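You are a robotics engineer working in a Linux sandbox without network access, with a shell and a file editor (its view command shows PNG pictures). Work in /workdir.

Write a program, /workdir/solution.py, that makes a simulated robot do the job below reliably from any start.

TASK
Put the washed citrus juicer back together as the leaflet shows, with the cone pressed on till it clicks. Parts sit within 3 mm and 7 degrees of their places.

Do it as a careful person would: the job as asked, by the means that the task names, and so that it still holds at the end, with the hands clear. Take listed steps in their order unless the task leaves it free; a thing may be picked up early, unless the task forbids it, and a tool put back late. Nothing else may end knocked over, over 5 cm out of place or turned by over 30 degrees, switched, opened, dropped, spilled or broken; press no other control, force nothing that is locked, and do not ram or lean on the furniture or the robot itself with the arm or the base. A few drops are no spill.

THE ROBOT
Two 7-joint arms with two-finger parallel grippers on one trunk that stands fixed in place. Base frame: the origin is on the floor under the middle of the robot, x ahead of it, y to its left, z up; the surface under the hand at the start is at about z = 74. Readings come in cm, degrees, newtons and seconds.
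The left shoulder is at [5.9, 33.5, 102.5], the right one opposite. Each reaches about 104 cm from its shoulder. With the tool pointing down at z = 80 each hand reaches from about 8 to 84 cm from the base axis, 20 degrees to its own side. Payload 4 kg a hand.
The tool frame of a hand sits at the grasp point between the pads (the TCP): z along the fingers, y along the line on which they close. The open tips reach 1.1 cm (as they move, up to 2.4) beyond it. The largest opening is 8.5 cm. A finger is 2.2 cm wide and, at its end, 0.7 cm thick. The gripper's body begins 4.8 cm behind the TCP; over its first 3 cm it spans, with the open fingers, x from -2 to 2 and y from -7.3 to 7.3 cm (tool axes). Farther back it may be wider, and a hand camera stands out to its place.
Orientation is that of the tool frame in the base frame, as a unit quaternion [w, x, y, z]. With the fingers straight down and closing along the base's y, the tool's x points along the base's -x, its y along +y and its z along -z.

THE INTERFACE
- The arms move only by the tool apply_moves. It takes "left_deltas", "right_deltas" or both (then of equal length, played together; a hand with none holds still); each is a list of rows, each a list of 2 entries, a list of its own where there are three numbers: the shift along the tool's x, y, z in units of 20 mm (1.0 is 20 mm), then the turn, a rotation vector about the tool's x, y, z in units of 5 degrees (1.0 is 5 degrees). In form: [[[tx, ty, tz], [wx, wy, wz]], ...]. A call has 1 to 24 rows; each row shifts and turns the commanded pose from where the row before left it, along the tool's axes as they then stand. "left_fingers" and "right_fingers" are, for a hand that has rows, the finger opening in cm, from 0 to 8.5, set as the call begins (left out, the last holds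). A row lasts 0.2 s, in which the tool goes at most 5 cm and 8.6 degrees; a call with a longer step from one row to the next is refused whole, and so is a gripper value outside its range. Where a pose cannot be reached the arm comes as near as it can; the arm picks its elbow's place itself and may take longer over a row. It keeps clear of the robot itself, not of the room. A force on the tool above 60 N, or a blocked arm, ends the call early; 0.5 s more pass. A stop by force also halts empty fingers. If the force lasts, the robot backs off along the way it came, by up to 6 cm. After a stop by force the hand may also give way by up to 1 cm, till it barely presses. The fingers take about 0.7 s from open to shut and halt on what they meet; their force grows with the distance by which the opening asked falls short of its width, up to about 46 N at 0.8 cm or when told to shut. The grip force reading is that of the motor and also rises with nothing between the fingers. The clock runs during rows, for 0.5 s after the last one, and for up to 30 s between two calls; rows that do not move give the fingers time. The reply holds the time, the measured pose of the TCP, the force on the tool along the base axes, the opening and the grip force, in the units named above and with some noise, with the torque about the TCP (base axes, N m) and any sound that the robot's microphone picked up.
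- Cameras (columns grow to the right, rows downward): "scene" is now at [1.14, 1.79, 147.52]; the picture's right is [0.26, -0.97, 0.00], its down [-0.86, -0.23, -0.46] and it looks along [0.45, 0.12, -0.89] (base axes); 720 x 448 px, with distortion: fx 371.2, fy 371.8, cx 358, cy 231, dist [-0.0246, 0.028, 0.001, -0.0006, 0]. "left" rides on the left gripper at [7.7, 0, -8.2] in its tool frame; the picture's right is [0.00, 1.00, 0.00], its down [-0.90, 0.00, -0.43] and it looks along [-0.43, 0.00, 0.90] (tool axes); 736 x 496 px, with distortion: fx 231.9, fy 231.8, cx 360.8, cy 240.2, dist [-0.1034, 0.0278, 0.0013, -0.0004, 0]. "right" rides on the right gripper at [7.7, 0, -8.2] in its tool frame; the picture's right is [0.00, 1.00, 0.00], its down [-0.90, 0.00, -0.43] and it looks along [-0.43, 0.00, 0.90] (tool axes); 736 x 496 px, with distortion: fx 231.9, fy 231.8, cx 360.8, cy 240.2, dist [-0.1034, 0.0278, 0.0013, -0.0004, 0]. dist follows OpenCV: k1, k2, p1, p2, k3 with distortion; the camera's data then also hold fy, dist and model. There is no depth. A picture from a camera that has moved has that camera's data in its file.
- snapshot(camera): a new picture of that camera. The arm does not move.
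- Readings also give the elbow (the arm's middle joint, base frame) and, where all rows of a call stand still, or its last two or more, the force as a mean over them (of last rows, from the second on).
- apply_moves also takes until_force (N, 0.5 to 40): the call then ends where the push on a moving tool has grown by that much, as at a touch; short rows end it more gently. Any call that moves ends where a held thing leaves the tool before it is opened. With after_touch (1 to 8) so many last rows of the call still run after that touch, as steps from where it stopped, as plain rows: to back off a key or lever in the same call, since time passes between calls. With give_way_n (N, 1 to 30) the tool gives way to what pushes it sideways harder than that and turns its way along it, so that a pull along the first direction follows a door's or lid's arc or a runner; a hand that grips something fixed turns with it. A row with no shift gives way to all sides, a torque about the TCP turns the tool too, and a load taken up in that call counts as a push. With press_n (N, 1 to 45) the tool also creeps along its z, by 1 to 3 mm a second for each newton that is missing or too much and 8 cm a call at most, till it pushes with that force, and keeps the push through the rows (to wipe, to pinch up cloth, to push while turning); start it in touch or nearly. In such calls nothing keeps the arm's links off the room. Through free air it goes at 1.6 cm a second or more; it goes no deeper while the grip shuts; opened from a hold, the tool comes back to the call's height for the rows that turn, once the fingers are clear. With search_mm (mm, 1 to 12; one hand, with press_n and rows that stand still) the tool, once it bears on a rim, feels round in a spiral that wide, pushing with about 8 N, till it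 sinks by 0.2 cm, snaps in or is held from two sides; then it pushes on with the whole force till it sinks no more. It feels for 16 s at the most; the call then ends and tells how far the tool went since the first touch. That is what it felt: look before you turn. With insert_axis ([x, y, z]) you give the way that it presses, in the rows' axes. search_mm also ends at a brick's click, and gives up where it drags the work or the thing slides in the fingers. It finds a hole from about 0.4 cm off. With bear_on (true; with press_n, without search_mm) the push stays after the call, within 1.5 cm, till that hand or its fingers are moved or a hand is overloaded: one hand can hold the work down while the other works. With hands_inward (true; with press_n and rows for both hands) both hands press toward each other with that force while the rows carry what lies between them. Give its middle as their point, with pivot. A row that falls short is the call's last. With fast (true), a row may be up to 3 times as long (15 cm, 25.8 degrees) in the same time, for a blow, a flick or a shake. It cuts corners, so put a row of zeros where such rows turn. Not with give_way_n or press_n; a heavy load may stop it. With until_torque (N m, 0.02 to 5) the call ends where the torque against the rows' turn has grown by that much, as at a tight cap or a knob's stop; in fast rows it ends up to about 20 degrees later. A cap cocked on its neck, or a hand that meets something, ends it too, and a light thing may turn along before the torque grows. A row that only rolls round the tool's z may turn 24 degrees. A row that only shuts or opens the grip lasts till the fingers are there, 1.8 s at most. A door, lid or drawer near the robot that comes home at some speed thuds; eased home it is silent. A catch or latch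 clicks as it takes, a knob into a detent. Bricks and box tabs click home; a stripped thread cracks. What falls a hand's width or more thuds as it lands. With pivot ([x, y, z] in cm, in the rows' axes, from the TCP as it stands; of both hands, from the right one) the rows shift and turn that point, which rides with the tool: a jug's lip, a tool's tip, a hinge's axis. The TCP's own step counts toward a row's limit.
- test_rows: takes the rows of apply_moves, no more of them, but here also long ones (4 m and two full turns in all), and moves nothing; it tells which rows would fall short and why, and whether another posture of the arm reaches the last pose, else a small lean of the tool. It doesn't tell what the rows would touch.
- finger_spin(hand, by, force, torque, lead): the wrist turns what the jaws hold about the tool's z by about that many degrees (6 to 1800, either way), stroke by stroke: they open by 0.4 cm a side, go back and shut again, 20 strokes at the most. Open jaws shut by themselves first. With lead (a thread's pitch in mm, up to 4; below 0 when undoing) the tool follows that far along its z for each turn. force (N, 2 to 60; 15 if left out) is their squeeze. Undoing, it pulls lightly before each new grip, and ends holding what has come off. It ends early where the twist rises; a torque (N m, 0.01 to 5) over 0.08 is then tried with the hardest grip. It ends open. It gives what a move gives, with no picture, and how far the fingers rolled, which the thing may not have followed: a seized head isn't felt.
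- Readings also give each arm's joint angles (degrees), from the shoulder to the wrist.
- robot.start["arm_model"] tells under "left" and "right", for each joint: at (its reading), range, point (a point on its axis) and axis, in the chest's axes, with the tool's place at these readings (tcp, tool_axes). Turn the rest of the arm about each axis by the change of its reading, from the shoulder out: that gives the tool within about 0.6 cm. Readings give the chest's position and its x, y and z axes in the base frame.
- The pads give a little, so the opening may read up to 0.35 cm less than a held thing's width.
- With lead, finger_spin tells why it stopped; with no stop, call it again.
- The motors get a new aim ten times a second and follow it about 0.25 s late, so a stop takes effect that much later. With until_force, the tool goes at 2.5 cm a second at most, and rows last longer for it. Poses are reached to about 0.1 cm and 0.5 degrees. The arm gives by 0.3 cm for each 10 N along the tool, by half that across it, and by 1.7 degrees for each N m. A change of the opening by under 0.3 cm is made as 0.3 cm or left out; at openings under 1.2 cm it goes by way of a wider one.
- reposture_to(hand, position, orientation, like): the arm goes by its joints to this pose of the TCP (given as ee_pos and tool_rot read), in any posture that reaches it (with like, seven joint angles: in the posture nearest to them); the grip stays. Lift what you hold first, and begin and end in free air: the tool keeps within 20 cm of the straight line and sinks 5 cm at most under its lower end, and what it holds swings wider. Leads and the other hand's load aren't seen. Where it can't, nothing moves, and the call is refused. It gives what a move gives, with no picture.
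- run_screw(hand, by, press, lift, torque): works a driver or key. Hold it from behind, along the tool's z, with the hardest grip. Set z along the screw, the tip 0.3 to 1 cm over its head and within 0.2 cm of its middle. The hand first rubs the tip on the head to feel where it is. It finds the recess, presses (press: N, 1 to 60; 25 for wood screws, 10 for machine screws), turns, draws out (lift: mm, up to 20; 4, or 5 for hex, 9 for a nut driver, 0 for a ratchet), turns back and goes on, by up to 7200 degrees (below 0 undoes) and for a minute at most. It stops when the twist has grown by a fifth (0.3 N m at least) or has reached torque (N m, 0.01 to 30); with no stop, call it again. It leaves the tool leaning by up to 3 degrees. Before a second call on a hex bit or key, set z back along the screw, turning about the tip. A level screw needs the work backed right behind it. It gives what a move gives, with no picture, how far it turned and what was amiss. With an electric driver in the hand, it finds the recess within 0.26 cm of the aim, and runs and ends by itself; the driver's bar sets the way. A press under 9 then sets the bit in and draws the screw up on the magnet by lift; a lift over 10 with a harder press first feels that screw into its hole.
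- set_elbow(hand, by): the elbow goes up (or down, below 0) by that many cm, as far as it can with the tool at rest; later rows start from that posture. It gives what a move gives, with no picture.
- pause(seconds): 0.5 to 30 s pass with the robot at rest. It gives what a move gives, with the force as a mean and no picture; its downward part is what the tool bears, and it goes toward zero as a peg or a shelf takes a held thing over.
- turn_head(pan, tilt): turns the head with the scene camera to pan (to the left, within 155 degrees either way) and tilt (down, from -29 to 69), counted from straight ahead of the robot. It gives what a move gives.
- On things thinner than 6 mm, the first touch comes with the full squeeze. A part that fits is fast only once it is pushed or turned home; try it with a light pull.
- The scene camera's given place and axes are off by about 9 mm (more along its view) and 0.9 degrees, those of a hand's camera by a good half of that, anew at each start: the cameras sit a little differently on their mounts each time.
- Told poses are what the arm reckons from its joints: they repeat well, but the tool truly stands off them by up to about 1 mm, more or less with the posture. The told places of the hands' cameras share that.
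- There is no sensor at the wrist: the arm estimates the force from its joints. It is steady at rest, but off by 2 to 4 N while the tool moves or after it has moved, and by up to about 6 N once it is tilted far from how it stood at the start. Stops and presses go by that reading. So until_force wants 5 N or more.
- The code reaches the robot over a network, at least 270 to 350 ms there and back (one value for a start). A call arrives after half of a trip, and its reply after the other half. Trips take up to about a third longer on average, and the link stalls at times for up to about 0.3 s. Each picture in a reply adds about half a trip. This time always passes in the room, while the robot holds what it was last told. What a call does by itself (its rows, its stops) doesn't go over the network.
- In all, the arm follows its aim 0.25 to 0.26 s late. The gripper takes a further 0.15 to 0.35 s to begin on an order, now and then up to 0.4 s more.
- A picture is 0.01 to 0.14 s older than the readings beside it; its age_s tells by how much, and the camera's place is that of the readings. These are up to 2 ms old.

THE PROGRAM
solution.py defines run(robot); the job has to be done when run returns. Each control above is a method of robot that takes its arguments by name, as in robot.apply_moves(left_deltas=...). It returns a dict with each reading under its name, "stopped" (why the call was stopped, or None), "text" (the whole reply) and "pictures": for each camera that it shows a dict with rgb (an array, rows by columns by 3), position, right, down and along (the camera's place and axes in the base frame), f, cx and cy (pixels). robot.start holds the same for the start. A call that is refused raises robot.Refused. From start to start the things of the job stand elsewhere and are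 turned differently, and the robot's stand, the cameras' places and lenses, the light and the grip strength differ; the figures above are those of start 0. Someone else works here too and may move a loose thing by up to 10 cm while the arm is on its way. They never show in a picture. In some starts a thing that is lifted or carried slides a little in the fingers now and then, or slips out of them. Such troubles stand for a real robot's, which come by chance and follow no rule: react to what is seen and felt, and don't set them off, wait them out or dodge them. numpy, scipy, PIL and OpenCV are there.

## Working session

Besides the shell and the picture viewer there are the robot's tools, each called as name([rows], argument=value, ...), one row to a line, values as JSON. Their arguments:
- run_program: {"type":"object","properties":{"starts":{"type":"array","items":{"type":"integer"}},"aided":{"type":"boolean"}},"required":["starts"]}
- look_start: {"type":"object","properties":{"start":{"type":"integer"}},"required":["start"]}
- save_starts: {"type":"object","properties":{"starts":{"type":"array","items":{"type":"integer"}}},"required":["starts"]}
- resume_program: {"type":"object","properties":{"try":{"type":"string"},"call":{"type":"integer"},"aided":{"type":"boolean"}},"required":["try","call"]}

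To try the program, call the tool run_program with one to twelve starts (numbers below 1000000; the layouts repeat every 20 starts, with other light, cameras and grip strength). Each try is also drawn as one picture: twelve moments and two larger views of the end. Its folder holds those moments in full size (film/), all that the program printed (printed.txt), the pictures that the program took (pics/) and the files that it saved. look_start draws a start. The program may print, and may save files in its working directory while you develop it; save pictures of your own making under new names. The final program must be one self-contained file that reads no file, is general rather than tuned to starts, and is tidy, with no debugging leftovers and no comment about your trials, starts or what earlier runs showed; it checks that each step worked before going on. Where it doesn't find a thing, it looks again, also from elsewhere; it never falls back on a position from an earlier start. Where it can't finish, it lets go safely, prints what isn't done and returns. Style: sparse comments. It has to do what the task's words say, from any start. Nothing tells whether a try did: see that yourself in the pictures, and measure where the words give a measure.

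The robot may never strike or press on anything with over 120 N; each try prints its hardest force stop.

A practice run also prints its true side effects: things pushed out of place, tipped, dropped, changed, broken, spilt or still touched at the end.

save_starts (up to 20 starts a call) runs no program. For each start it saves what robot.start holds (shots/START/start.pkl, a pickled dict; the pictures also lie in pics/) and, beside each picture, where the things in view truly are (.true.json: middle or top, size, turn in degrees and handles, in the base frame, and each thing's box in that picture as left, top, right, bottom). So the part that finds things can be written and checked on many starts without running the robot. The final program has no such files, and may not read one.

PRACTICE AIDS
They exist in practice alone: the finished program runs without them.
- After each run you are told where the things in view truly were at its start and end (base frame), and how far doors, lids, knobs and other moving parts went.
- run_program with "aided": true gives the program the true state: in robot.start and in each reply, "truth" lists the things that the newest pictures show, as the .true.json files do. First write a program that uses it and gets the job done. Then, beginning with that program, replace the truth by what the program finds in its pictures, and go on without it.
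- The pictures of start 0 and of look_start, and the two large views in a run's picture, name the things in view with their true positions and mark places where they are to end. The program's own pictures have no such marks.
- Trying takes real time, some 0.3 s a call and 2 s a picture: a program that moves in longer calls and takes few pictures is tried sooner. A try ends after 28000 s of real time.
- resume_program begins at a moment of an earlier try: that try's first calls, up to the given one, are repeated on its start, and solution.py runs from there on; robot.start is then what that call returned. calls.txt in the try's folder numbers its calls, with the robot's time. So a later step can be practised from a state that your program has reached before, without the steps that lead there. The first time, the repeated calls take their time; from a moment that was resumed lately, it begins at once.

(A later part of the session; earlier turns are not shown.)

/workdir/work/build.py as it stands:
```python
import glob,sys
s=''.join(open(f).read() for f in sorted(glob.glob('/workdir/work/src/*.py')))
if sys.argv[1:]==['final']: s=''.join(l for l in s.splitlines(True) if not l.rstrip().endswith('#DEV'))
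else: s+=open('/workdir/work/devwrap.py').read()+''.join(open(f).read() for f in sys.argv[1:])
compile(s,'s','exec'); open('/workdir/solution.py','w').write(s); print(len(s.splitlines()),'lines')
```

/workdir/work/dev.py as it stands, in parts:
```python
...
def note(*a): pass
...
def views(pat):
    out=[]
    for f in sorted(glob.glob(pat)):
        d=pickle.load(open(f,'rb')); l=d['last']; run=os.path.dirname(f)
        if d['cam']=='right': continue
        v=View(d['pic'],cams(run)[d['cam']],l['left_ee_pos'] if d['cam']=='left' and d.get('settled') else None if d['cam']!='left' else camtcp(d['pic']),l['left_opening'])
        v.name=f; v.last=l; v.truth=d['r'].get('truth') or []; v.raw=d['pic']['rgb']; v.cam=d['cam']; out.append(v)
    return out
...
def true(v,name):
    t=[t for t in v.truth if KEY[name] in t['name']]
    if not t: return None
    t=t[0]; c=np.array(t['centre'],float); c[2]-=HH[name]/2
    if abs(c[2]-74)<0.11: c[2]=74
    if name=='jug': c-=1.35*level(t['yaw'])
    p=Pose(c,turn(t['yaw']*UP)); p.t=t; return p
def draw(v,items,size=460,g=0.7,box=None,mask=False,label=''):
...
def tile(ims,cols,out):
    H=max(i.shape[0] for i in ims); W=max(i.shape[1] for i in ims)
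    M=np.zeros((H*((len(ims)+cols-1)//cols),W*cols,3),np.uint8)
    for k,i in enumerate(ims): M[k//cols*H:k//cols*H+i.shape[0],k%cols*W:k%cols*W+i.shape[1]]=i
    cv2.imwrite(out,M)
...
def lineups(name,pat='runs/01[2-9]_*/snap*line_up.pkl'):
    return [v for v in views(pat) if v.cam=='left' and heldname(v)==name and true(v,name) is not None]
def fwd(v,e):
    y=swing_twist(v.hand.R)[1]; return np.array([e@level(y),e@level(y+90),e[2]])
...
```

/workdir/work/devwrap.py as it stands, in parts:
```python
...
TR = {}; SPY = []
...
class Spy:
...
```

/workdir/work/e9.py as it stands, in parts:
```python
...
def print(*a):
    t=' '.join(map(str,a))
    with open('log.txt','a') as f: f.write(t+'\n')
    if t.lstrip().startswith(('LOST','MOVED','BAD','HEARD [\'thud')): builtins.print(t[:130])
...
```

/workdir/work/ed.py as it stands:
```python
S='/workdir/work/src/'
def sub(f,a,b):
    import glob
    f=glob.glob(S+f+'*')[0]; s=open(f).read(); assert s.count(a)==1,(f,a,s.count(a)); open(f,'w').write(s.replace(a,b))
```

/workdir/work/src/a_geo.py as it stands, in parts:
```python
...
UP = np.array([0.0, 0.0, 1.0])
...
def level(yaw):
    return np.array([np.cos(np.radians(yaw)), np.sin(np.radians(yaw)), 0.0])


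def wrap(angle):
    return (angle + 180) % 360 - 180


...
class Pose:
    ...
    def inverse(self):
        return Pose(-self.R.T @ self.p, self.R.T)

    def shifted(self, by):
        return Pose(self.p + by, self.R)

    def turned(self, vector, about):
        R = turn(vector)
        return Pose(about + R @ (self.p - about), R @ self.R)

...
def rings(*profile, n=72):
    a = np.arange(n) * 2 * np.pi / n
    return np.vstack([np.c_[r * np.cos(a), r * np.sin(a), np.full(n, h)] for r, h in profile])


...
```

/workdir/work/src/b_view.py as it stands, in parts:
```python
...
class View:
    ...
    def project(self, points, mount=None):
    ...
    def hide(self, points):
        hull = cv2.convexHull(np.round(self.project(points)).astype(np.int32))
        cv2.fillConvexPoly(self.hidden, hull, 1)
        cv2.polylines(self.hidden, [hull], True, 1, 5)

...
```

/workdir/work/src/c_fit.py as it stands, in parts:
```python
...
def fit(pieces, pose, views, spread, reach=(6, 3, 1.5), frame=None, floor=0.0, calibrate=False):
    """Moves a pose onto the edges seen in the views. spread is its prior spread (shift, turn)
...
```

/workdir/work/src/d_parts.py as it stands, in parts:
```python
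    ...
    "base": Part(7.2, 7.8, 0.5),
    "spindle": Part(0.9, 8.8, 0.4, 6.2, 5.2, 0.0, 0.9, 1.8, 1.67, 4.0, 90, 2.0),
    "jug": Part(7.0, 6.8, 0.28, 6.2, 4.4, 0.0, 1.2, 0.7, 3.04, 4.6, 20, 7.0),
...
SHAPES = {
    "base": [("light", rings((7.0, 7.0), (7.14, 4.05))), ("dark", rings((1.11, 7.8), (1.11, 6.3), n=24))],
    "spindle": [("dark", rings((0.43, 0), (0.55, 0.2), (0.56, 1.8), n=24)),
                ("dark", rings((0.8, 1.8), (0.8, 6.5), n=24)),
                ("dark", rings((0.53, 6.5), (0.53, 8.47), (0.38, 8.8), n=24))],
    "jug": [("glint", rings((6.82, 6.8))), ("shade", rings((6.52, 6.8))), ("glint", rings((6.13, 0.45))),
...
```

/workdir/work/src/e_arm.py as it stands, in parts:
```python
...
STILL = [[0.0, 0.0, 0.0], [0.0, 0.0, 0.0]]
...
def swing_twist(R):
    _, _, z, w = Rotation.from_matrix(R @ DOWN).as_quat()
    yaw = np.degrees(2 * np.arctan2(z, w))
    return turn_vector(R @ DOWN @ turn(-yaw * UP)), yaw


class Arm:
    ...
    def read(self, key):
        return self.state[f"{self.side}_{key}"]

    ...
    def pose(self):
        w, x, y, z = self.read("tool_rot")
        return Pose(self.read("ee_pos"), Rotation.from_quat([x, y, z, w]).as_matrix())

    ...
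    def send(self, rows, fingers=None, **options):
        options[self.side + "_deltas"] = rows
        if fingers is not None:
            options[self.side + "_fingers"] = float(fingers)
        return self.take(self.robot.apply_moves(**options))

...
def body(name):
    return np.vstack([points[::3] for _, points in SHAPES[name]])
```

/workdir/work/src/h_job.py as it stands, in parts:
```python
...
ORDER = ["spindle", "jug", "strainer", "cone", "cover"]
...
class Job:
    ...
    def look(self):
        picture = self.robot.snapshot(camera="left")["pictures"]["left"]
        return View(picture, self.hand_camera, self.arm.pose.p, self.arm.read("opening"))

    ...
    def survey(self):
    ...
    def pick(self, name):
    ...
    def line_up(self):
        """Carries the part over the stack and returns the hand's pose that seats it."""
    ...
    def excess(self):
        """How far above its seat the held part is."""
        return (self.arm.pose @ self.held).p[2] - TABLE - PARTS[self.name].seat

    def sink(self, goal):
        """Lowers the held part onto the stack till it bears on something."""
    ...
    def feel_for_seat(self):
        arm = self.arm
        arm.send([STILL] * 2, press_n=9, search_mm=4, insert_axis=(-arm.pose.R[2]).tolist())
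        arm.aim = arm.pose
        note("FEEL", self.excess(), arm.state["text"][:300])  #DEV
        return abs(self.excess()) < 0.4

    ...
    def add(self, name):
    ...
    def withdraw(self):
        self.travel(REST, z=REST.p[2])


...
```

```bash
cd /workdir; python work/res.py '014*'; cat > work/lg.sh <<'E'
#!/bin/bash
# lg.sh run pattern
grep -E "$2" /workdir/runs/$1/log.txt | cut -c1-${3:-170} | sed 's/^\( *[0-9]*\) *[0-9.]* */\1 /'
E
chmod +x work/lg.sh; for s in 19 17; do echo == $s; work/lg.sh 014_start$s "calib|spindle|stack base|sink|heard" | grep -v -E "spot|survey" | head -24; done; grep -c sink runs/014*/log.txt | tr '\n' ' '
```

```text
014_start3 spi 0.00 hex-1 | jug 0.05 | str 0.10 | con 0.00 | cov 0.22 snap
014_start4 spi 0.00 hex+0 | jug 0.05 | str 0.14 | con 0.00 | cov 0.20 snap
014_start9 spi 0.10 hex+0 | jug 0.11 | str 0.14 | con 0.10 | cov 0.22 snap
014_start11 spi 0.00 hex-2 | jug 0.06 | str 0.10 | con 0.00 | cov 0.20 snap
014_start12 spi 0.00 hex+0 | jug 0.07 | str 0.00 | con 0.00 | cov 0.10 snap
014_start13 spi 0.00 hex-1 | jug 0.06 | str 0.10 | con 0.00 | cov 0.10 snap
014_start14 spi 0.00 hex+0 | jug 0.11 | str 0.10 | con 0.00 | cov 0.10 snap
014_start15 spi 0.00 hex+0 | jug 0.05 | str 0.00 | con 0.00 | cov 0.00 snap
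014_start16 spi 0.00 hex-3 | jug 0.07 | str 0.14 | con 0.00 | cov 0.22 snap
014_start17 spi 0.00 hex+0 | jug 0.11 | str 0.00 | con 0.00 | cov 0.10 snap
014_start18 spi 0.00 hex+0 | jug 0.11 | str 0.10 | con 0.00 | cov 0.10 snap
014_start19 spi 4.56 dz-3.4 t85 hex+13 | jug 27.76 dz-6.2 | str 34.61 dz-12.0 | con 23.91 dz-12.7 | cov 20.63 dz-13.4 NOSNAP
== 19
  7 calibrated [-0.10 -0.30 -0.21 -0.40 0.12 -0.77] [0.91 0.96 0.97 0.99] e[-0.01 -0.06 0.00]t0.0/0
  7 plan spindle 0.71 [-29.44 34.73 46.22 179.53] lean 10.00
  8 plan spindle 0.44 [-29.20 34.79 46.25 179.33] lean 10.00
  9 track spindle 0.93 e[-0.09 0.04 -0.00]t0.3/0
 10 track spindle 0.80 e[0.09 -0.10 0.19]t0.0/0
 10 shut spindle 1.69
 11 held spindle 0.59 e[0.03 -0.00 0.10]t0.8/1 0.64 e[-0.06 0.06 -0.21]t1.1/1 prior e[-0.05 0.09 0.20]t0.1/1
 11 stack base 0.89 e[0.04 -0.06 -0.01]t0.0/0 shift [0.05 -0.01 -0.01]
 11 sink True 1.44 [0.00 -0.04] [-0.30 -1.60 2.60]
 11 sink True 1.44 [0.00 -0.03] [0.70 0.20 1.70]
 11 sink True 2.47 [-0.02 0.02] [-0.10 -0.50 2.40]
 11 sink True 1.21 [0.01 -0.01] [-0.30 -1.00 2.50]
 11 sink True 2.45 [0.00 0.05] [-0.30 0.40 1.30]
 11 sink True 2.48 [-0.00 0.05] [-2.30 -1.30 2.00]
 11 sink True 2.93 [-0.00 0.02] [-1.10 -0.30 -0.70]
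 11 MISSED spindle the spindle did not go down to its seat
 12 held spindle 0.29 e[0.08 -0.02 1.43]t0.3/1 0.38 e[0.49 0.19 1.89]t7.5/1 prior e[-0.08 -0.08 1.58]t0.2/1
 12 stack base 0.88 e[0.01 -0.07 0.01]t0.0/0 shift [-0.03 -0.01 0.01]
 12 sink True 2.97 [0.21 0.12] [-3.20 -0.30 0.00]
 12 sink True 2.97 [0.09 0.01] [-0.60 1.70 1.80]
 12 sink True 3.01 [-0.11 -0.01] [-1.00 1.40 1.30]
 12 sink True 2.96 [0.16 0.01] [0.50 0.20 -0.50]
 12 DROPPED spindle [53.43 9.40 89.96] 
 12 plan spindle 356.48 [-26.03 43.21 19.03 173.25] lean 20.00
== 17
  5 calibrated [-0.52 0.05 0.41 0.32 0.11 0.20] [0.77 0.91 0.88 0.96] e[-0.02 -0.04 0.00]t0.0/0
  5 plan spindle 0.98 [6.30 36.23 54.22 189.91] lean 20.00
  6 plan spindle 0.82 [6.34 36.18 54.19 189.88] lean 20.00
  7 track spindle 0.94 e[-0.05 -0.07 -0.04]t0.1/0
  8 track spindle 0.80 e[-0.02 -0.03 -0.10]t0.1/0
  8 shut spindle 1.68
  9 held spindle 0.63 e[-0.18 -0.10 -0.18]t0.2/0 0.68 e[-0.26 -0.14 -0.21]t1.0/0 prior e[-0.09 -0.09 -0.10]t0.1/0
  9 stack base 0.89 e[0.07 -0.06 0.00]t0.0/0 shift [0.09 -0.02 0.00]
  9 sink True 1.34 [-0.08 0.00] [0.60 1.60 -1.40]
  9 sink True 1.35 [-0.07 -0.00] [0.80 1.30 0.10]
  9 sink True 1.48 [0.09 -0.04] [0.80 0.80 -0.80]
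  9 sink True 1.37 [-0.17 0.07] [-0.40 1.80 -0.80]
  9 sink True 1.31 [-0.12 0.05] [0.40 1.10 0.00]
  9 sink True 1.33 [-0.01 0.05] [-1.00 1.40 -0.40]
  9 sink True 1.26 [-0.06 0.08] [-0.90 1.40 -1.00]
  9 MISSED spindle the spindle did not go down to its seat
 10 held spindle 0.62 e[-0.16 0.13 -0.13]t0.7/2 0.63 e[-0.16 0.13 -0.14]t1.8/2 prior e[-0.11 0.07 0.06]t0.1/2
 10 stack base 0.92 e[0.01 -0.05 0.00]t0.0/0 shift [-0.06 0.01 0.00]
 10 sink True 1.09 [-0.07 0.12] [-1.30 2.40 1.20]
 10 sink True 0.12 [-0.08 0.10] [-1.50 2.30 0.60]
 11 check spindle 0.84 [0.16 -0.20 -0.03] e[-0.03 0.04 -0.03]t0.2/0
 15 stack base 1.00 e[-0.09 0.07 0.02]t0.0/0 shift [0.20 -0.18 0.02]
 15 sink True 0.05 [-0.03 -0.00] [-0.80 0.90 -2.00]
 20 stack base 0.60 e[-0.06 0.01 -0.01]t0.0/0 shift [0.03 -0.06 -0.01]
runs/014_start11/log.txt:8 runs/014_start12/log.txt:9 runs/014_start13/log.txt:5 runs/014_start14/log.txt:5 runs/014_start15/log.txt:9 runs/014_start16/log.txt:7 runs/014_start17/log.txt:13 runs/014_start18/log.txt:5 runs/014_start19/log.txt:11 runs/014_start3/log.txt:8 runs/014_start4/log.txt:5 runs/014_start9/log.txt:6 
```

```bash
cd /workdir; python - <<'E'
exec(open('/workdir/work/ed.py').read())
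sub('d','6.2, 5.2, 0.0, 0.9','6.2, 4.1, 0.0, 0.9')
E
cat > work/x1.py <<'E'

def run(robot):
    SPY[:] = [Spy(robot)]; job = Job(SPY[0]); arm = job.arm
    job.survey(); job.name = 'spindle'; job.pick('spindle')
    k = 0
    for method in ('turn', 'search'):
      for off, d in ((0, 0), (0.2, 0), (0.2, 180), (0.3, 90), (0.35, 180), (0.35, 0)):
        goal = job.line_up(); axis = job.bench.poses['base'].p
        hand = arm.pose
        hexerr = TR['spindle']['yaw'] + wrap(swing_twist(goal.R)[1] - swing_twist(hand.R)[1]) - TR['base']['yaw']
        k += 1
        goal = goal.turned(UP * ((-hexerr + 30) % 60 - 30 - (20, 30, 45)[k % 3]), axis)
        goal = goal.shifted(off * level(swing_twist(goal.R)[1] + d))
        b0 = np.r_[TR['base']['centre'][:2], TR['base']['yaw']]; t0 = arm.state['t']
        job.sink(goal); ex = [job.excess()]
        down = (-arm.pose.R[2]).tolist(); txt = ''
        if method == 'search':
            arm.send([STILL] * 2, press_n=10, search_mm=4, insert_axis=down); ex.append(job.excess()); txt = str(arm.state['stopped'])[:150] + str({a: b for a, b in arm.state.items() if not a.startswith(('left', 'right', 'chest', 'head', 'text', 't', 'pic', 'stopped'))})[:200]
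        for i in range(6):
            if job.excess() < 0.4: break
            arm.aim = arm.pose
            rows = [[[0, 0, 0], (arm.pose.R[2] * 2 / 5).tolist()]] * 6
            arm.send(rows, press_n=10, insert_axis=(-arm.pose.R[2]).tolist(), pivot=job.held.p.tolist()); ex.append(job.excess())
        arm.aim = arm.pose; F = arm.read('wrist_force')
        job.look()
        note('xp', method, off, d, (20, 30, 45)[k % 3], 'ex', ex, 'base', np.r_[TR['base']['centre'][:2], TR['base']['yaw']] - b0, 'tilt', TR['spindle']['tilt'], 'F', F, 'dt', arm.state['t'] - t0, txt)
E
python work/build.py work/x1.py
```

```text
1087 lines
```

run_program(starts=[17], aided=true)

```text
start 17: the program ran to its end; ended at 395 s after 176 calls; force stops 0; side effects: juicer spindle is still touched; picture: runs/015_start17/film.png
truly, at the start (base frame, cm): juicer motor base middle [47.2, 19.2, 77.9], turned -156.0 degrees; drive spindle middle [30.9, 33.7, 78.8], turned -101.0 degrees; juice jug middle [32.6, -6.2, 77.4], turned -106.0 degrees; pulp strainer middle [46.7, 40.1, 75.5], turned -119.0 degrees; dust cover middle [50.7, -5.5, 77.8], turned 81.0 degrees; reamer cone middle [28.5, 17.2, 76.6], turned -143.0 degrees; leaflet middle [73.7, 9.2, 87.3], turned -96.0 degrees; spindle holder middle [30.9, 33.7, 75.0], turned -101.0 degrees; ice pack middle [34.5, -36.5, 75.1], turned -90.0 degrees; long divider middle [51.4, -45.0, 77.4], turned -90.0 degrees; short divider middle [47.3, -45.0, 77.4], turned -90.0 degrees; peg rack middle [49.5, -45.0, 75.5], turned -90.0 degrees; dressing pot middle [35.5, -46.0, 76.0], turned -90.0 degrees
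truly, at the end (base frame, cm): juicer motor base middle [46.9, 19.1, 77.9], turned -154.0 degrees; drive spindle middle [46.9, 19.0, 84.9], turned 89.0 degrees; juice jug middle [32.6, -6.2, 77.4], turned -106.0 degrees; pulp strainer middle [46.7, 40.1, 75.5], turned -119.0 degrees; dust cover middle [50.7, -5.5, 77.8], turned 81.0 degrees; reamer cone middle [28.5, 17.2, 76.6], turned -143.0 degrees; spindle holder middle [30.9, 33.7, 75.0], turned -101.0 degrees; leaflet middle [73.7, 9.2, 87.3], turned -96.0 degrees; dressing pot middle [35.5, -46.0, 76.0], turned -90.0 degrees; short divider middle [47.3, -45.0, 77.4], turned -90.0 degrees; long divider middle [51.4, -45.0, 77.4], turned -90.0 degrees; ice pack middle [34.5, -36.5, 75.1], turned -90.0 degrees; peg rack middle [49.5, -45.0, 75.5], turned -90.0 degrees; lunch box middle [44.5, -65.5, 77.0], turned -90.0 degrees
```

```bash
cd /workdir; work/lg.sh 015_start17 "xp|held sp" 420
```

```text
  9 held spindle 0.74 e[-0.11 -0.18 -0.02]t0.8/0 0.75 e[-0.20 -0.25 -0.03]t2.6/0 prior e[-0.09 -0.16 -0.05]t0.2/0
 10 xp turn 0.00 0.00 30.00 ex [1.46 1.25 0.87 -0.03] base [0.00 0.00 0.00] tilt 1.00 F [-7.10 0.00 10.50] dt 14.00 
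 11 held spindle 0.69 e[-0.23 -0.16 -0.07]t0.6/1 0.77 e[-0.30 -0.22 -0.08]t2.6/1 prior e[-0.17 -0.13 -0.08]t0.2/1
 12 xp turn 0.20 0.00 45.00 ex [1.47 1.51 1.52 1.44 0.23] base [0.00 0.00 0.00] tilt 2.00 F [-0.90 -2.60 10.60] dt 16.70 
 13 held spindle 0.70 e[-0.24 -0.16 0.02]t0.7/1 0.72 e[-0.30 -0.21 -0.01]t2.0/1 prior e[-0.22 -0.14 0.25]t0.2/1
 14 xp turn 0.20 180.00 20.00 ex [1.59 1.59 1.59 1.60 1.59 1.59 1.58] base [0.00 0.00 0.00] tilt 2.00 F [3.30 -0.80 9.20] dt 20.10 
 15 held spindle 0.73 e[-0.08 -0.30 -0.03]t0.6/2 0.74 e[-0.09 -0.35 -0.03]t1.8/2 prior e[-0.07 -0.26 -0.01]t0.1/2
 16 xp turn 0.30 90.00 30.00 ex [1.57 1.57 1.57 1.58 1.56 1.56 1.56] base [0.00 0.00 0.00] tilt 2.00 F [2.70 1.70 9.60] dt 19.80 
 17 held spindle 0.66 e[0.22 -0.31 -0.02]t0.5/2 0.71 e[0.26 -0.36 -0.01]t1.6/2 prior e[0.21 -0.30 -0.01]t0.2/2
 18 xp turn 0.35 180.00 45.00 ex [1.72 1.72 1.72 1.72 1.74 1.73 1.71] base [0.00 0.00 0.00] tilt 3.00 F [-0.30 2.20 7.50] dt 20.60 
 19 held spindle 0.70 e[0.32 0.16 -0.15]t0.5/2 0.70 e[0.37 0.19 -0.16]t1.4/2 prior e[0.29 0.15 0.02]t0.1/2
 20 xp turn 0.35 0.00 20.00 ex [1.39 1.16 -0.06] base [0.00 0.00 0.00] tilt 2.00 F [-4.80 1.00 12.60] dt 11.70 
 21 held spindle 0.70 e[0.30 0.18 -0.02]t0.6/2 0.73 e[0.33 0.20 -0.02]t1.4/2 prior e[0.31 0.18 -0.05]t0.1/2
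 22 xp search 0.00 0.00 30.00 ex [1.32 1.24 1.22 1.15 -0.05] base [0.00 0.00 0.00] tilt 1.00 F [-0.70 3.30 10.80] dt 22.40 stopped in row 2 (left hand): it sank and bears again, or is held from two sides; the commanded pose is now the measured one{}
 23 held spindle 0.78 e[0.28 0.15 -0.03]t0.6/2 0.82 e[0.29 0.16 -0.03]t1.1/2 prior e[0.26 0.16 -0.05]t0.2/2
 24 xp search 0.20 0.00 45.00 ex [1.26 1.21 1.29 1.27 1.24 0.77 0.42 0.02] base [0.00 -0.10 1.00] tilt 1.00 F [-5.20 1.30 1.90] dt 38.70 None{}
 25 held spindle 0.71 e[0.22 0.26 -0.00]t0.7/2 0.81 e[0.15 0.15 0.01]t4.8/2 prior e[0.28 0.30 -0.04]t0.6/2
 26 xp search 0.20 180.00 20.00 ex [1.36 1.32 1.22 0.64 0.60 0.57 0.50 0.49] base [-0.10 0.00 0.00] tilt 0.00 F [2.50 1.30 9.50] dt 38.30 None{}
 27 held spindle 0.62 e[0.04 -0.01 0.01]t0.4/1 0.78 e[-0.02 0.19 0.01]t3.4/1 prior e[0.06 -0.14 -0.09]t0.2/1
 28 xp search 0.30 90.00 30.00 ex [1.67 1.38 1.36 1.15 0.09] base [0.00 0.00 0.00] tilt 2.00 F [-2.80 2.20 11.10] dt 24.80 stopped in row 2 (left hand): it sank and bears again, or is held from two sides; the commanded pose is now the measured one{}
 29 held spindle 0.74 e[-0.07 0.15 0.07]t0.1/2 0.85 e[-0.04 0.18 0.08]t0.9/2 prior e[-0.08 0.18 0.06]t0.2/2
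 30 xp search 0.35 180.00 45.00 ex [1.69 1.33 1.39 1.34 1.34 0.08] base [0.00 0.00 0.00] tilt 2.00 F [-2.30 2.80 6.00] dt 29.70 stopped in row 2 (left hand): it sank and bears again, or is held from two sides; the commanded pose is now the measured one{}
 31 held spindle 0.84 e[-0.03 0.23 0.13]t0.6/2 0.84 e[-0.03 0.25 0.14]t1.1/2 prior e[-0.03 0.22 0.13]t0.3/2
 32 xp search 0.35 0.00 20.00 ex [1.65 1.38 1.31 0.39] base [-0.10 0.00 0.00] tilt 3.00 F [2.10 -7.40 3.50] dt 29.20 None{}
```

```bash
cd /workdir; work/lg.sh 015_start17 "calib|stack base|plan|track" | head -12; cat > work/u1.py <<'E'
exec(open('/workdir/work/dev.py').read())
ims=[]
for f in ['015_start17/snap_09','015_start17/snap_19','014_start17/snap_09']:
    v=views(f'runs/{f}*')[0]
    sp=true(v,'spindle'); b=true(v,'base'); c=v.project(sp([0,0,1.5]))
    print(f,'true spindle in tool',v.hand.inverse()(sp([0,0,4.1])),'yaw',swing_twist(v.hand.R)[1])
    ims.append(draw(v,[(SHAPES['spindle'],sp),(SHAPES['base'][1:],b)],size=520,box=(c[0],c[1],75)))
tile(ims,3,'work/a.png')
for v in lineups('spindle','runs/01[2-4]_*/snap*line_up.pkl'):
    sp=true(v,'spindle'); t=true(v,'base')
    p,(s,)=fit(SHAPES['spindle'],sp,[v],[.3,.3,.02,.3,.3,0]); v.hide(sp(body('spindle')))
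    q,_=fit(SHAPES['base'],t,[v],[.4,.4,.03,0,0,0])
    print(v.name[5:24],'lean %2.0f'%(180-v.hand.tilt),'held',fwd(v,p.p-sp.p)[:2],'base',fwd(v,q.p-t.p)[:2],'fit y in tool %.2f'%v.hand.inverse()(p([0,0,2]))[1],'true y %.2f'%v.hand.inverse()(sp([0,0,4.4]))[1],'%.2f'%s)
E
python work/u1.py
```

```text
  5 calibrated [-0.50 0.12 0.41 0.54 0.03 0.32] [0.96 0.91 0.84 0.96] e[-0.03 -0.03 0.00]t0.0/0
  5 plan spindle 1.21 [9.04 35.76 51.67 194.83] lean 20.00
  6 plan spindle 1.06 [6.38 36.02 52.34 189.65] lean 20.00
  7 track spindle 0.87 e[-0.13 -0.10 -0.05]t0.1/0
  8 track spindle 0.78 e[-0.03 -0.03 -0.01]t0.5/0
  9 stack base 0.86 e[0.04 -0.07 0.00]t0.0/0 shift [0.07 -0.04 0.00]
 11 stack base 0.90 e[0.03 -0.04 0.00]t0.0/0 shift [-0.01 0.03 0.00]
 13 stack base 0.89 e[0.06 -0.03 0.02]t0.0/0 shift [0.02 0.01 0.02]
 15 stack base 0.91 e[0.05 -0.00 0.02]t0.0/0 shift [-0.01 0.03 0.02]
 17 stack base 0.90 e[0.02 0.03 0.00]t0.0/0 shift [-0.03 0.03 0.00]
 19 stack base 0.93 e[-0.07 0.03 -0.08]t0.0/0 shift [-0.09 -0.00 -0.08]
 21 stack base 0.91 e[-0.06 -0.01 -0.00]t0.0/0 shift [0.01 -0.03 -0.00]
015_start17/snap_09 true spindle in tool [ 0.32 -0.1   0.87] yaw 210.08638103125128
015_start17/snap_19 true spindle in tool [ 0.43 -0.04  1.13] yaw 20.335845805819666
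014_start17/snap_09 true spindle in tool [ 0.53 -0.04  1.82] yaw 199.8157475211041
012_start0/snap_09_ lean 20 held [ 0.1  -0.02] base [-0.07 -0.05] fit y in tool 0.02 true y 0.02 0.77
013_start1/snap_11_ lean 20 held [-0.01  0.  ] base [-0.13  0.03] fit y in tool 0.02 true y -0.02 0.72
013_start10/snap_09 lean 10 held [ 0.05 -0.03] base [-0.03 -0.06] fit y in tool 0.00 true y 0.04 0.74
013_start10/snap_10 lean 10 held [ 0.06 -0.01] base [ 0.04 -0.01] fit y in tool 0.02 true y -0.00 0.61
013_start2/snap_09_ lean 20 held [0.03 0.02] base [-0.09 -0.04] fit y in tool 0.01 true y -0.01 0.73
013_start6/snap_09_ lean 10 held [0.13 0.04] base [-0.16 -0.  ] fit y in tool 0.04 true y -0.00 0.59
013_start7/snap_11_ lean 10 held [ 0.12 -0.02] base [-0.01  0.  ] fit y in tool 0.00 true y 0.03 0.67
013_start8/snap_09_ lean 10 held [0.03 0.11] base [-0.04 -0.04] fit y in tool 0.04 true y -0.07 0.64
014_start11/snap_09 lean 10 held [-0.   -0.01] base [-0.01 -0.05] fit y in tool 0.01 true y 0.02 0.68
014_start12/snap_09 lean  0 held [ 0.11 -0.02] base [ 0.05 -0.08] fit y in tool -0.01 true y 0.00 0.88
014_start13/snap_09 lean 21 held [-0.04  0.07] base [-0.13 -0.04] fit y in tool -0.03 true y -0.08 0.69
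014_start14/snap_09 lean 10 held [ 0.04 -0.  ] base [-0.04  0.  ] fit y in tool 0.01 true y 0.00 0.80
014_start15/snap_09 lean 20 held [0.02 0.04] base [-0.05  0.05] fit y in tool -0.00 true y -0.04 0.73
014_start16/snap_09 lean 19 held [ 0.04 -0.03] base [-0.11  0.08] fit y in tool -0.02 true y 0.00 0.73
014_start17/snap_09 lean 20 held [0.06 0.01] base [-0.05  0.09] fit y in tool -0.03 true y -0.04 0.59
014_start17/snap_10 lean 20 held [ 0.21 -0.01] base [-0.04  0.03] fit y in tool -0.05 true y -0.02 0.63
014_start18/snap_09 lean 10 held [0.02 0.09] base [0.03 0.04] fit y in tool 0.01 true y -0.07 0.57
014_start19/snap_11 lean 10 held [-0.    0.01] base [-0.07  0.04] fit y in tool 0.07 true y 0.04 0.67
014_start19/snap_12 lean 11 held [0.07 0.04] base [0.03 0.07] fit y in tool 0.02 true y -0.01 0.85
014_start3/snap_09_ lean 10 held [ 0.01 -0.04] base [-0.21 -0.01] fit y in tool 0.03 true y 0.07 0.81
014_start4/snap_11_ lean 20 held [ 0.1  -0.01] base [ 0.01 -0.09] fit y in tool 0.05 true y 0.06 0.69
014_start9/snap_09_ lean 10 held [0.07 0.13] base [-0.04  0.03] fit y in tool 0.03 true y -0.11 0.61
```

View /workdir/work/a.png

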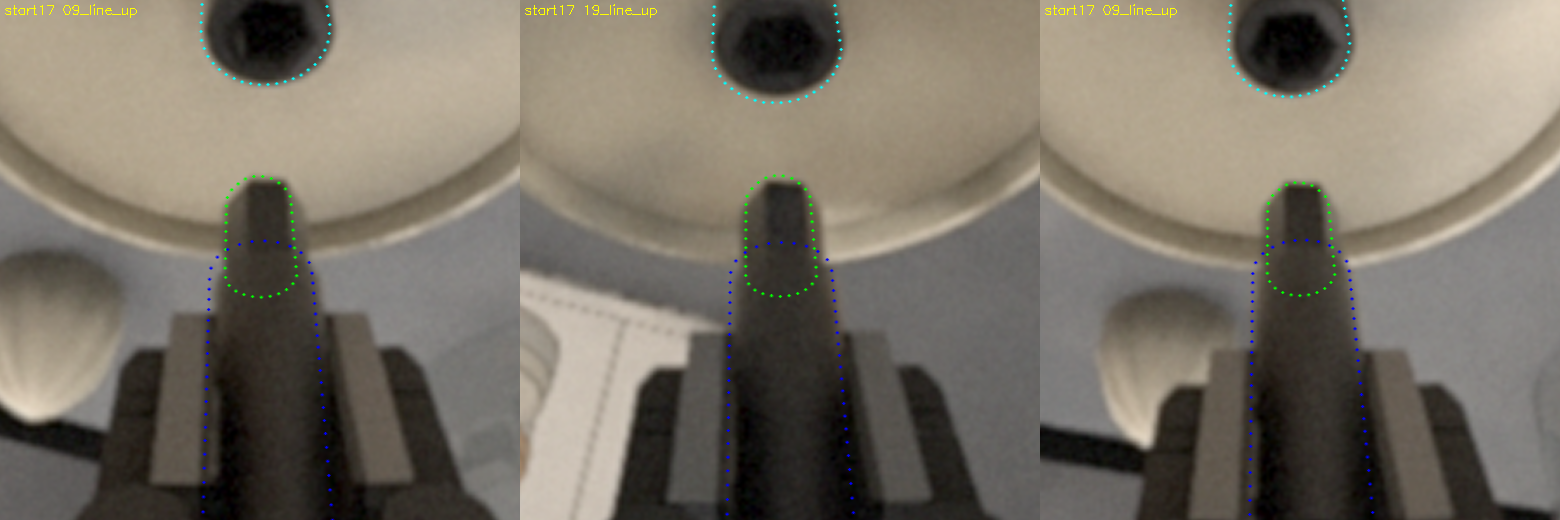

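```bash
cd /workdir; python - <<'E'
exec(open('/workdir/work/ed.py').read())
sub('d','rings((0.43, 0), (0.55, 0.2), (0.56, 1.8), n=24)','rings((0.37, 0.06), (0.54, 0.25), (0.55, 1.8), n=24)')
E
cat > work/x1.py <<'E'

def run(robot):
    SPY[:] = [Spy(robot)]; job = Job(SPY[0]); arm = job.arm
    job.survey(); job.name = 'spindle'; job.pick('spindle')
    for off, d, ang in ((0, 0, 0), (0, 0, 30), (0.15, 180, 45), (0.15, 90, 15), (0.4, 0, 25)):
        goal = job.line_up(); axis = job.bench.poses['base'].p
        hexerr = TR['spindle']['yaw'] + wrap(swing_twist(goal.R)[1] - swing_twist(arm.pose.R)[1]) - TR['base']['yaw']
        goal = goal.turned(UP * ((-hexerr + 30) % 60 - 30 - ang), axis)
        goal = goal.shifted(off * level(swing_twist(goal.R)[1] + d))
        b0 = np.r_[TR['base']['centre'][:2], TR['base']['yaw']]; t0 = arm.state['t']
        job.sink(goal); y0 = swing_twist(arm.pose.R)[1]; out = ['%.2f M%.2f' % (job.excess(), arm.read('moment')[2])]
        def tw(deg, n, **kw):
            arm.send([[[0, 0, 0], (arm.pose.R[2] * deg / n / 5).tolist()]] * n, insert_axis=(-arm.pose.R[2]).tolist(), pivot=job.held.p.tolist(), **kw); arm.aim = arm.pose
            out.append('| %.2f y%.0f M%.2f %s' % (job.excess(), wrap(swing_twist(arm.pose.R)[1] - y0), arm.read('moment')[2], str(arm.state['stopped'])[:75]))
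        tw(72, 24, press_n=9, until_torque=0.15)
        tw(-7, 4, press_n=12)
        job.look()
        note('xp', off, d, ang, *out, 'base', np.r_[TR['base']['centre'][:2], TR['base']['yaw']] - b0, 'hex', (TR['spindle']['yaw'] - TR['base']['yaw'] + 30) % 60 - 30)
    job.add('spindle')
    for name in ORDER[1:]:
        job.name = name; job.pick(name)
        try:
          for off, d in ((0.3, 0), (0.3, 200), (0.5, 100)):
            goal = job.line_up(); goal = goal.shifted(off * level(swing_twist(goal.R)[1] + d))
            b0 = np.array(TR['base']['centre'][:2]) if 'base' in TR else 0; t0 = arm.state['t']
            ok = job.sink(goal); e = job.excess()
            if not ok: job.feel_for_seat()
            job.look()
            note('xp', name, off, d, e, job.excess(), 'F', arm.read('wrist_force'), 'base', np.array(TR['base']['centre'][:2]) - b0 if 'base' in TR else '?', 'tilt', TR[name]['tilt'], 'dt', arm.state['t'] - t0, str(arm.state['stopped'])[25:110])
        except Missed as m: note('xp missed', repr(m))
        job.add(name)
    job.withdraw()
E
python work/build.py work/x1.py
```

```text
1093 lines
```

run_program(starts=[13], aided=true)

```text
start 13: the program ran to its end; ended at 615 s after 338 calls; force stops 0; side effects: none; picture: runs/016_start13/film.png
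truly, at the start (base frame, cm): juicer motor base middle [36.3, 10.4, 77.9], turned -90.0 degrees; drive spindle middle [29.9, 24.5, 78.8], turned -88.0 degrees; juice jug middle [29.4, -9.9, 77.4], turned -95.0 degrees; pulp strainer middle [50.3, 32.1, 75.5], turned 100.0 degrees; dust cover middle [56.0, -6.4, 77.8], turned -83.0 degrees; reamer cone middle [29.8, 38.7, 76.6], turned 76.0 degrees; leaflet middle [69.9, 24.5, 87.3], turned -89.0 degrees; spindle holder middle [29.9, 24.5, 75.0], turned -88.0 degrees
truly, at the end (base frame, cm): juicer motor base middle [36.3, 10.4, 77.9], turned -101.0 degrees; drive spindle middle [36.3, 10.4, 84.6], turned -161.0 degrees; juice jug middle [36.3, 9.0, 83.6], turned -90.0 degrees; pulp strainer middle [36.2, 10.3, 87.5], turned 103.0 degrees; dust cover middle [36.1, 10.3, 91.2], turned -83.0 degrees; reamer cone middle [36.3, 10.4, 89.3], turned 76.0 degrees; dressing pot middle [35.5, -51.0, 76.0], turned -90.0 degrees; short divider middle [47.3, -50.0, 77.4], turned -90.0 degrees; ice pack middle [34.5, -41.5, 75.1], turned -90.0 degrees; spindle holder middle [29.9, 24.5, 75.0], turned -88.0 degrees; long divider middle [51.4, -50.0, 77.4], turned -90.0 degrees; peg rack middle [49.5, -50.0, 75.5], turned -90.0 degrees; leaflet middle [69.9, 24.5, 87.3], turned -89.0 degrees; lunch box middle [44.5, -70.5, 77.0], turned -90.0 degrees
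FEEL 0.04 t: 235.7
left_ee_pos: [36.2, 10.65, 85.75]
left_tool_rot: [0.004, 0.912, -0.409, 0.002]
left_wrist_f
FEEL -0.01 t: 281.4
left_ee_pos: [36.28, 10.45, 85.67]
left_tool_rot: [-0.009, 0.899, -0.438, -0.022]
left_wri
FEEL 0.63 t: 364.8
left_ee_pos: [32.31, 4.99, 90.18]
left_tool_rot: [-0.035, 0.94, -0.34, 0.02]
left_wrist_for
FEEL 0.45 t: 388.6
left_ee_pos: [31.67, 5.01, 90.03]
left_tool_rot: [-0.044, 0.937, -0.346, -0.015]
left_wrist
FEEL 2.23 t: 482.2
left_ee_pos: [36.79, 9.76, 91.33]
left_tool_rot: [-0.023, 0.969, -0.167, -0.183]
left_wrist
FEEL 0.02 t: 588.9
left_ee_pos: [36.01, 10.3, 95.61]
left_tool_rot: [0.002, 0.942, -0.335, 0.009]
left_wrist_f
```

```bash
cd /workdir; work/lg.sh 016_start13 "xp|CHECK" 330
```

```text
 10 xp 0.00 0.00 0.00 0.02 M0.15 | 0.02 y6 M0.30 stopped in row 4 (left hand): the torque grew by the amount asked; the comm | 0.02 y-1 M0.37 None base [0.00 0.00 0.00] hex -3.00
 12 xp 0.00 0.00 30.00 1.34 M0.32 | 0.25 y37 M0.27 stopped in row 14 (left hand): the torque grew by the amount asked; the com | 0.04 y29 M0.35 None base [0.00 0.00 0.00] hex -2.00
 14 xp 0.15 180.00 45.00 1.30 M0.19 | 0.18 y50 M0.25 stopped in row 19 (left hand): the torque grew by the amount asked; the com | 0.04 y43 M0.24 None base [0.00 0.00 0.00] hex -3.00
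 16 xp 0.15 90.00 15.00 1.31 M0.15 | 0.51 y21 M0.17 stopped in row 9 (left hand): the torque grew by the amount asked; the comm | 0.06 y14 M0.32 None base [0.00 0.00 0.00] hex -2.00
 18 xp 0.40 0.00 25.00 1.64 M0.29 | 1.61 y13 M0.25 stopped in row 6 (left hand): the torque grew by the amount asked; the comm | 1.61 y6 M0.17 None base [0.00 0.00 0.00] hex -19.00
 25 xp jug 0.30 0.00 1.63 0.04 F [8.70 -8.50 4.20] base [-0.10 -0.20] tilt 1.00 dt 31.70 
 27 xp jug 0.30 200.00 0.10 0.10 F [-2.60 0.20 -3.10] base [0.00 0.00] tilt 1.00 dt 16.10 nd): the force on the tool changed by as much as was asked; the commanded pose now li
 29 xp jug 0.50 100.00 1.59 -0.01 F [-0.70 -0.60 -1.60] base [0.00 0.00] tilt 0.00 dt 20.60 nd): it sank and bears again, or is held from two sides; the commanded pose is now th
 36 xp strainer 0.30 0.00 0.17 0.17 F [0.20 -2.50 3.50] base [0.00 0.00] tilt 4.00 dt 13.30 nd): the force on the tool changed by as much as was asked; the commanded pose now li
 38 xp strainer 0.30 200.00 0.71 0.63 F [-0.70 -2.40 -1.20] base [0.00 0.00] tilt 7.00 dt 16.50 nd): it sank and bears again, or is held from two sides; the commanded pose is now th
 40 xp strainer 0.50 100.00 0.85 0.45 F [0.40 -1.80 -1.20] base [0.00 0.00] tilt 5.00 dt 19.80 nd): it sank and bears again, or is held from two sides; the commanded pose is now th
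 47 xp cone 0.30 0.00 0.09 0.09 F [0.00 -2.30 1.90] base [0.00 0.00] tilt 0.00 dt 7.80 nd): the force on the tool changed by as much as was asked; the commanded pose now li
 49 xp cone 0.30 200.00 0.07 0.07 F [0.10 -2.30 -0.50] base [0.00 0.00] tilt 2.00 dt 7.90 nd): the force on the tool changed by as much as was asked; the commanded pose now li
 51 xp cone 0.50 100.00 2.24 2.23 F [-0.10 -3.60 8.10] base [0.00 0.00] tilt 2.00 dt 24.20 
 58 xp cover 0.30 0.00 0.04 0.04 F [0.30 -2.20 -0.60] base [0.00 0.00] tilt 0.00 dt 14.10 nd): the force on the tool changed by as much as was asked; the commanded pose now li
 60 xp cover 0.30 200.00 0.05 0.05 F [2.00 -1.40 -0.90] base [0.00 0.00] tilt 0.00 dt 14.10 nd): the force on the tool changed by as much as was asked; the commanded pose now li
 62 xp cover 0.50 100.00 1.54 0.02 F [-2.70 -1.30 0.00] base [0.00 0.00] tilt 0.00 dt 17.90 nd): it sank and bears again, or is held from two sides; the commanded pose is now th
```

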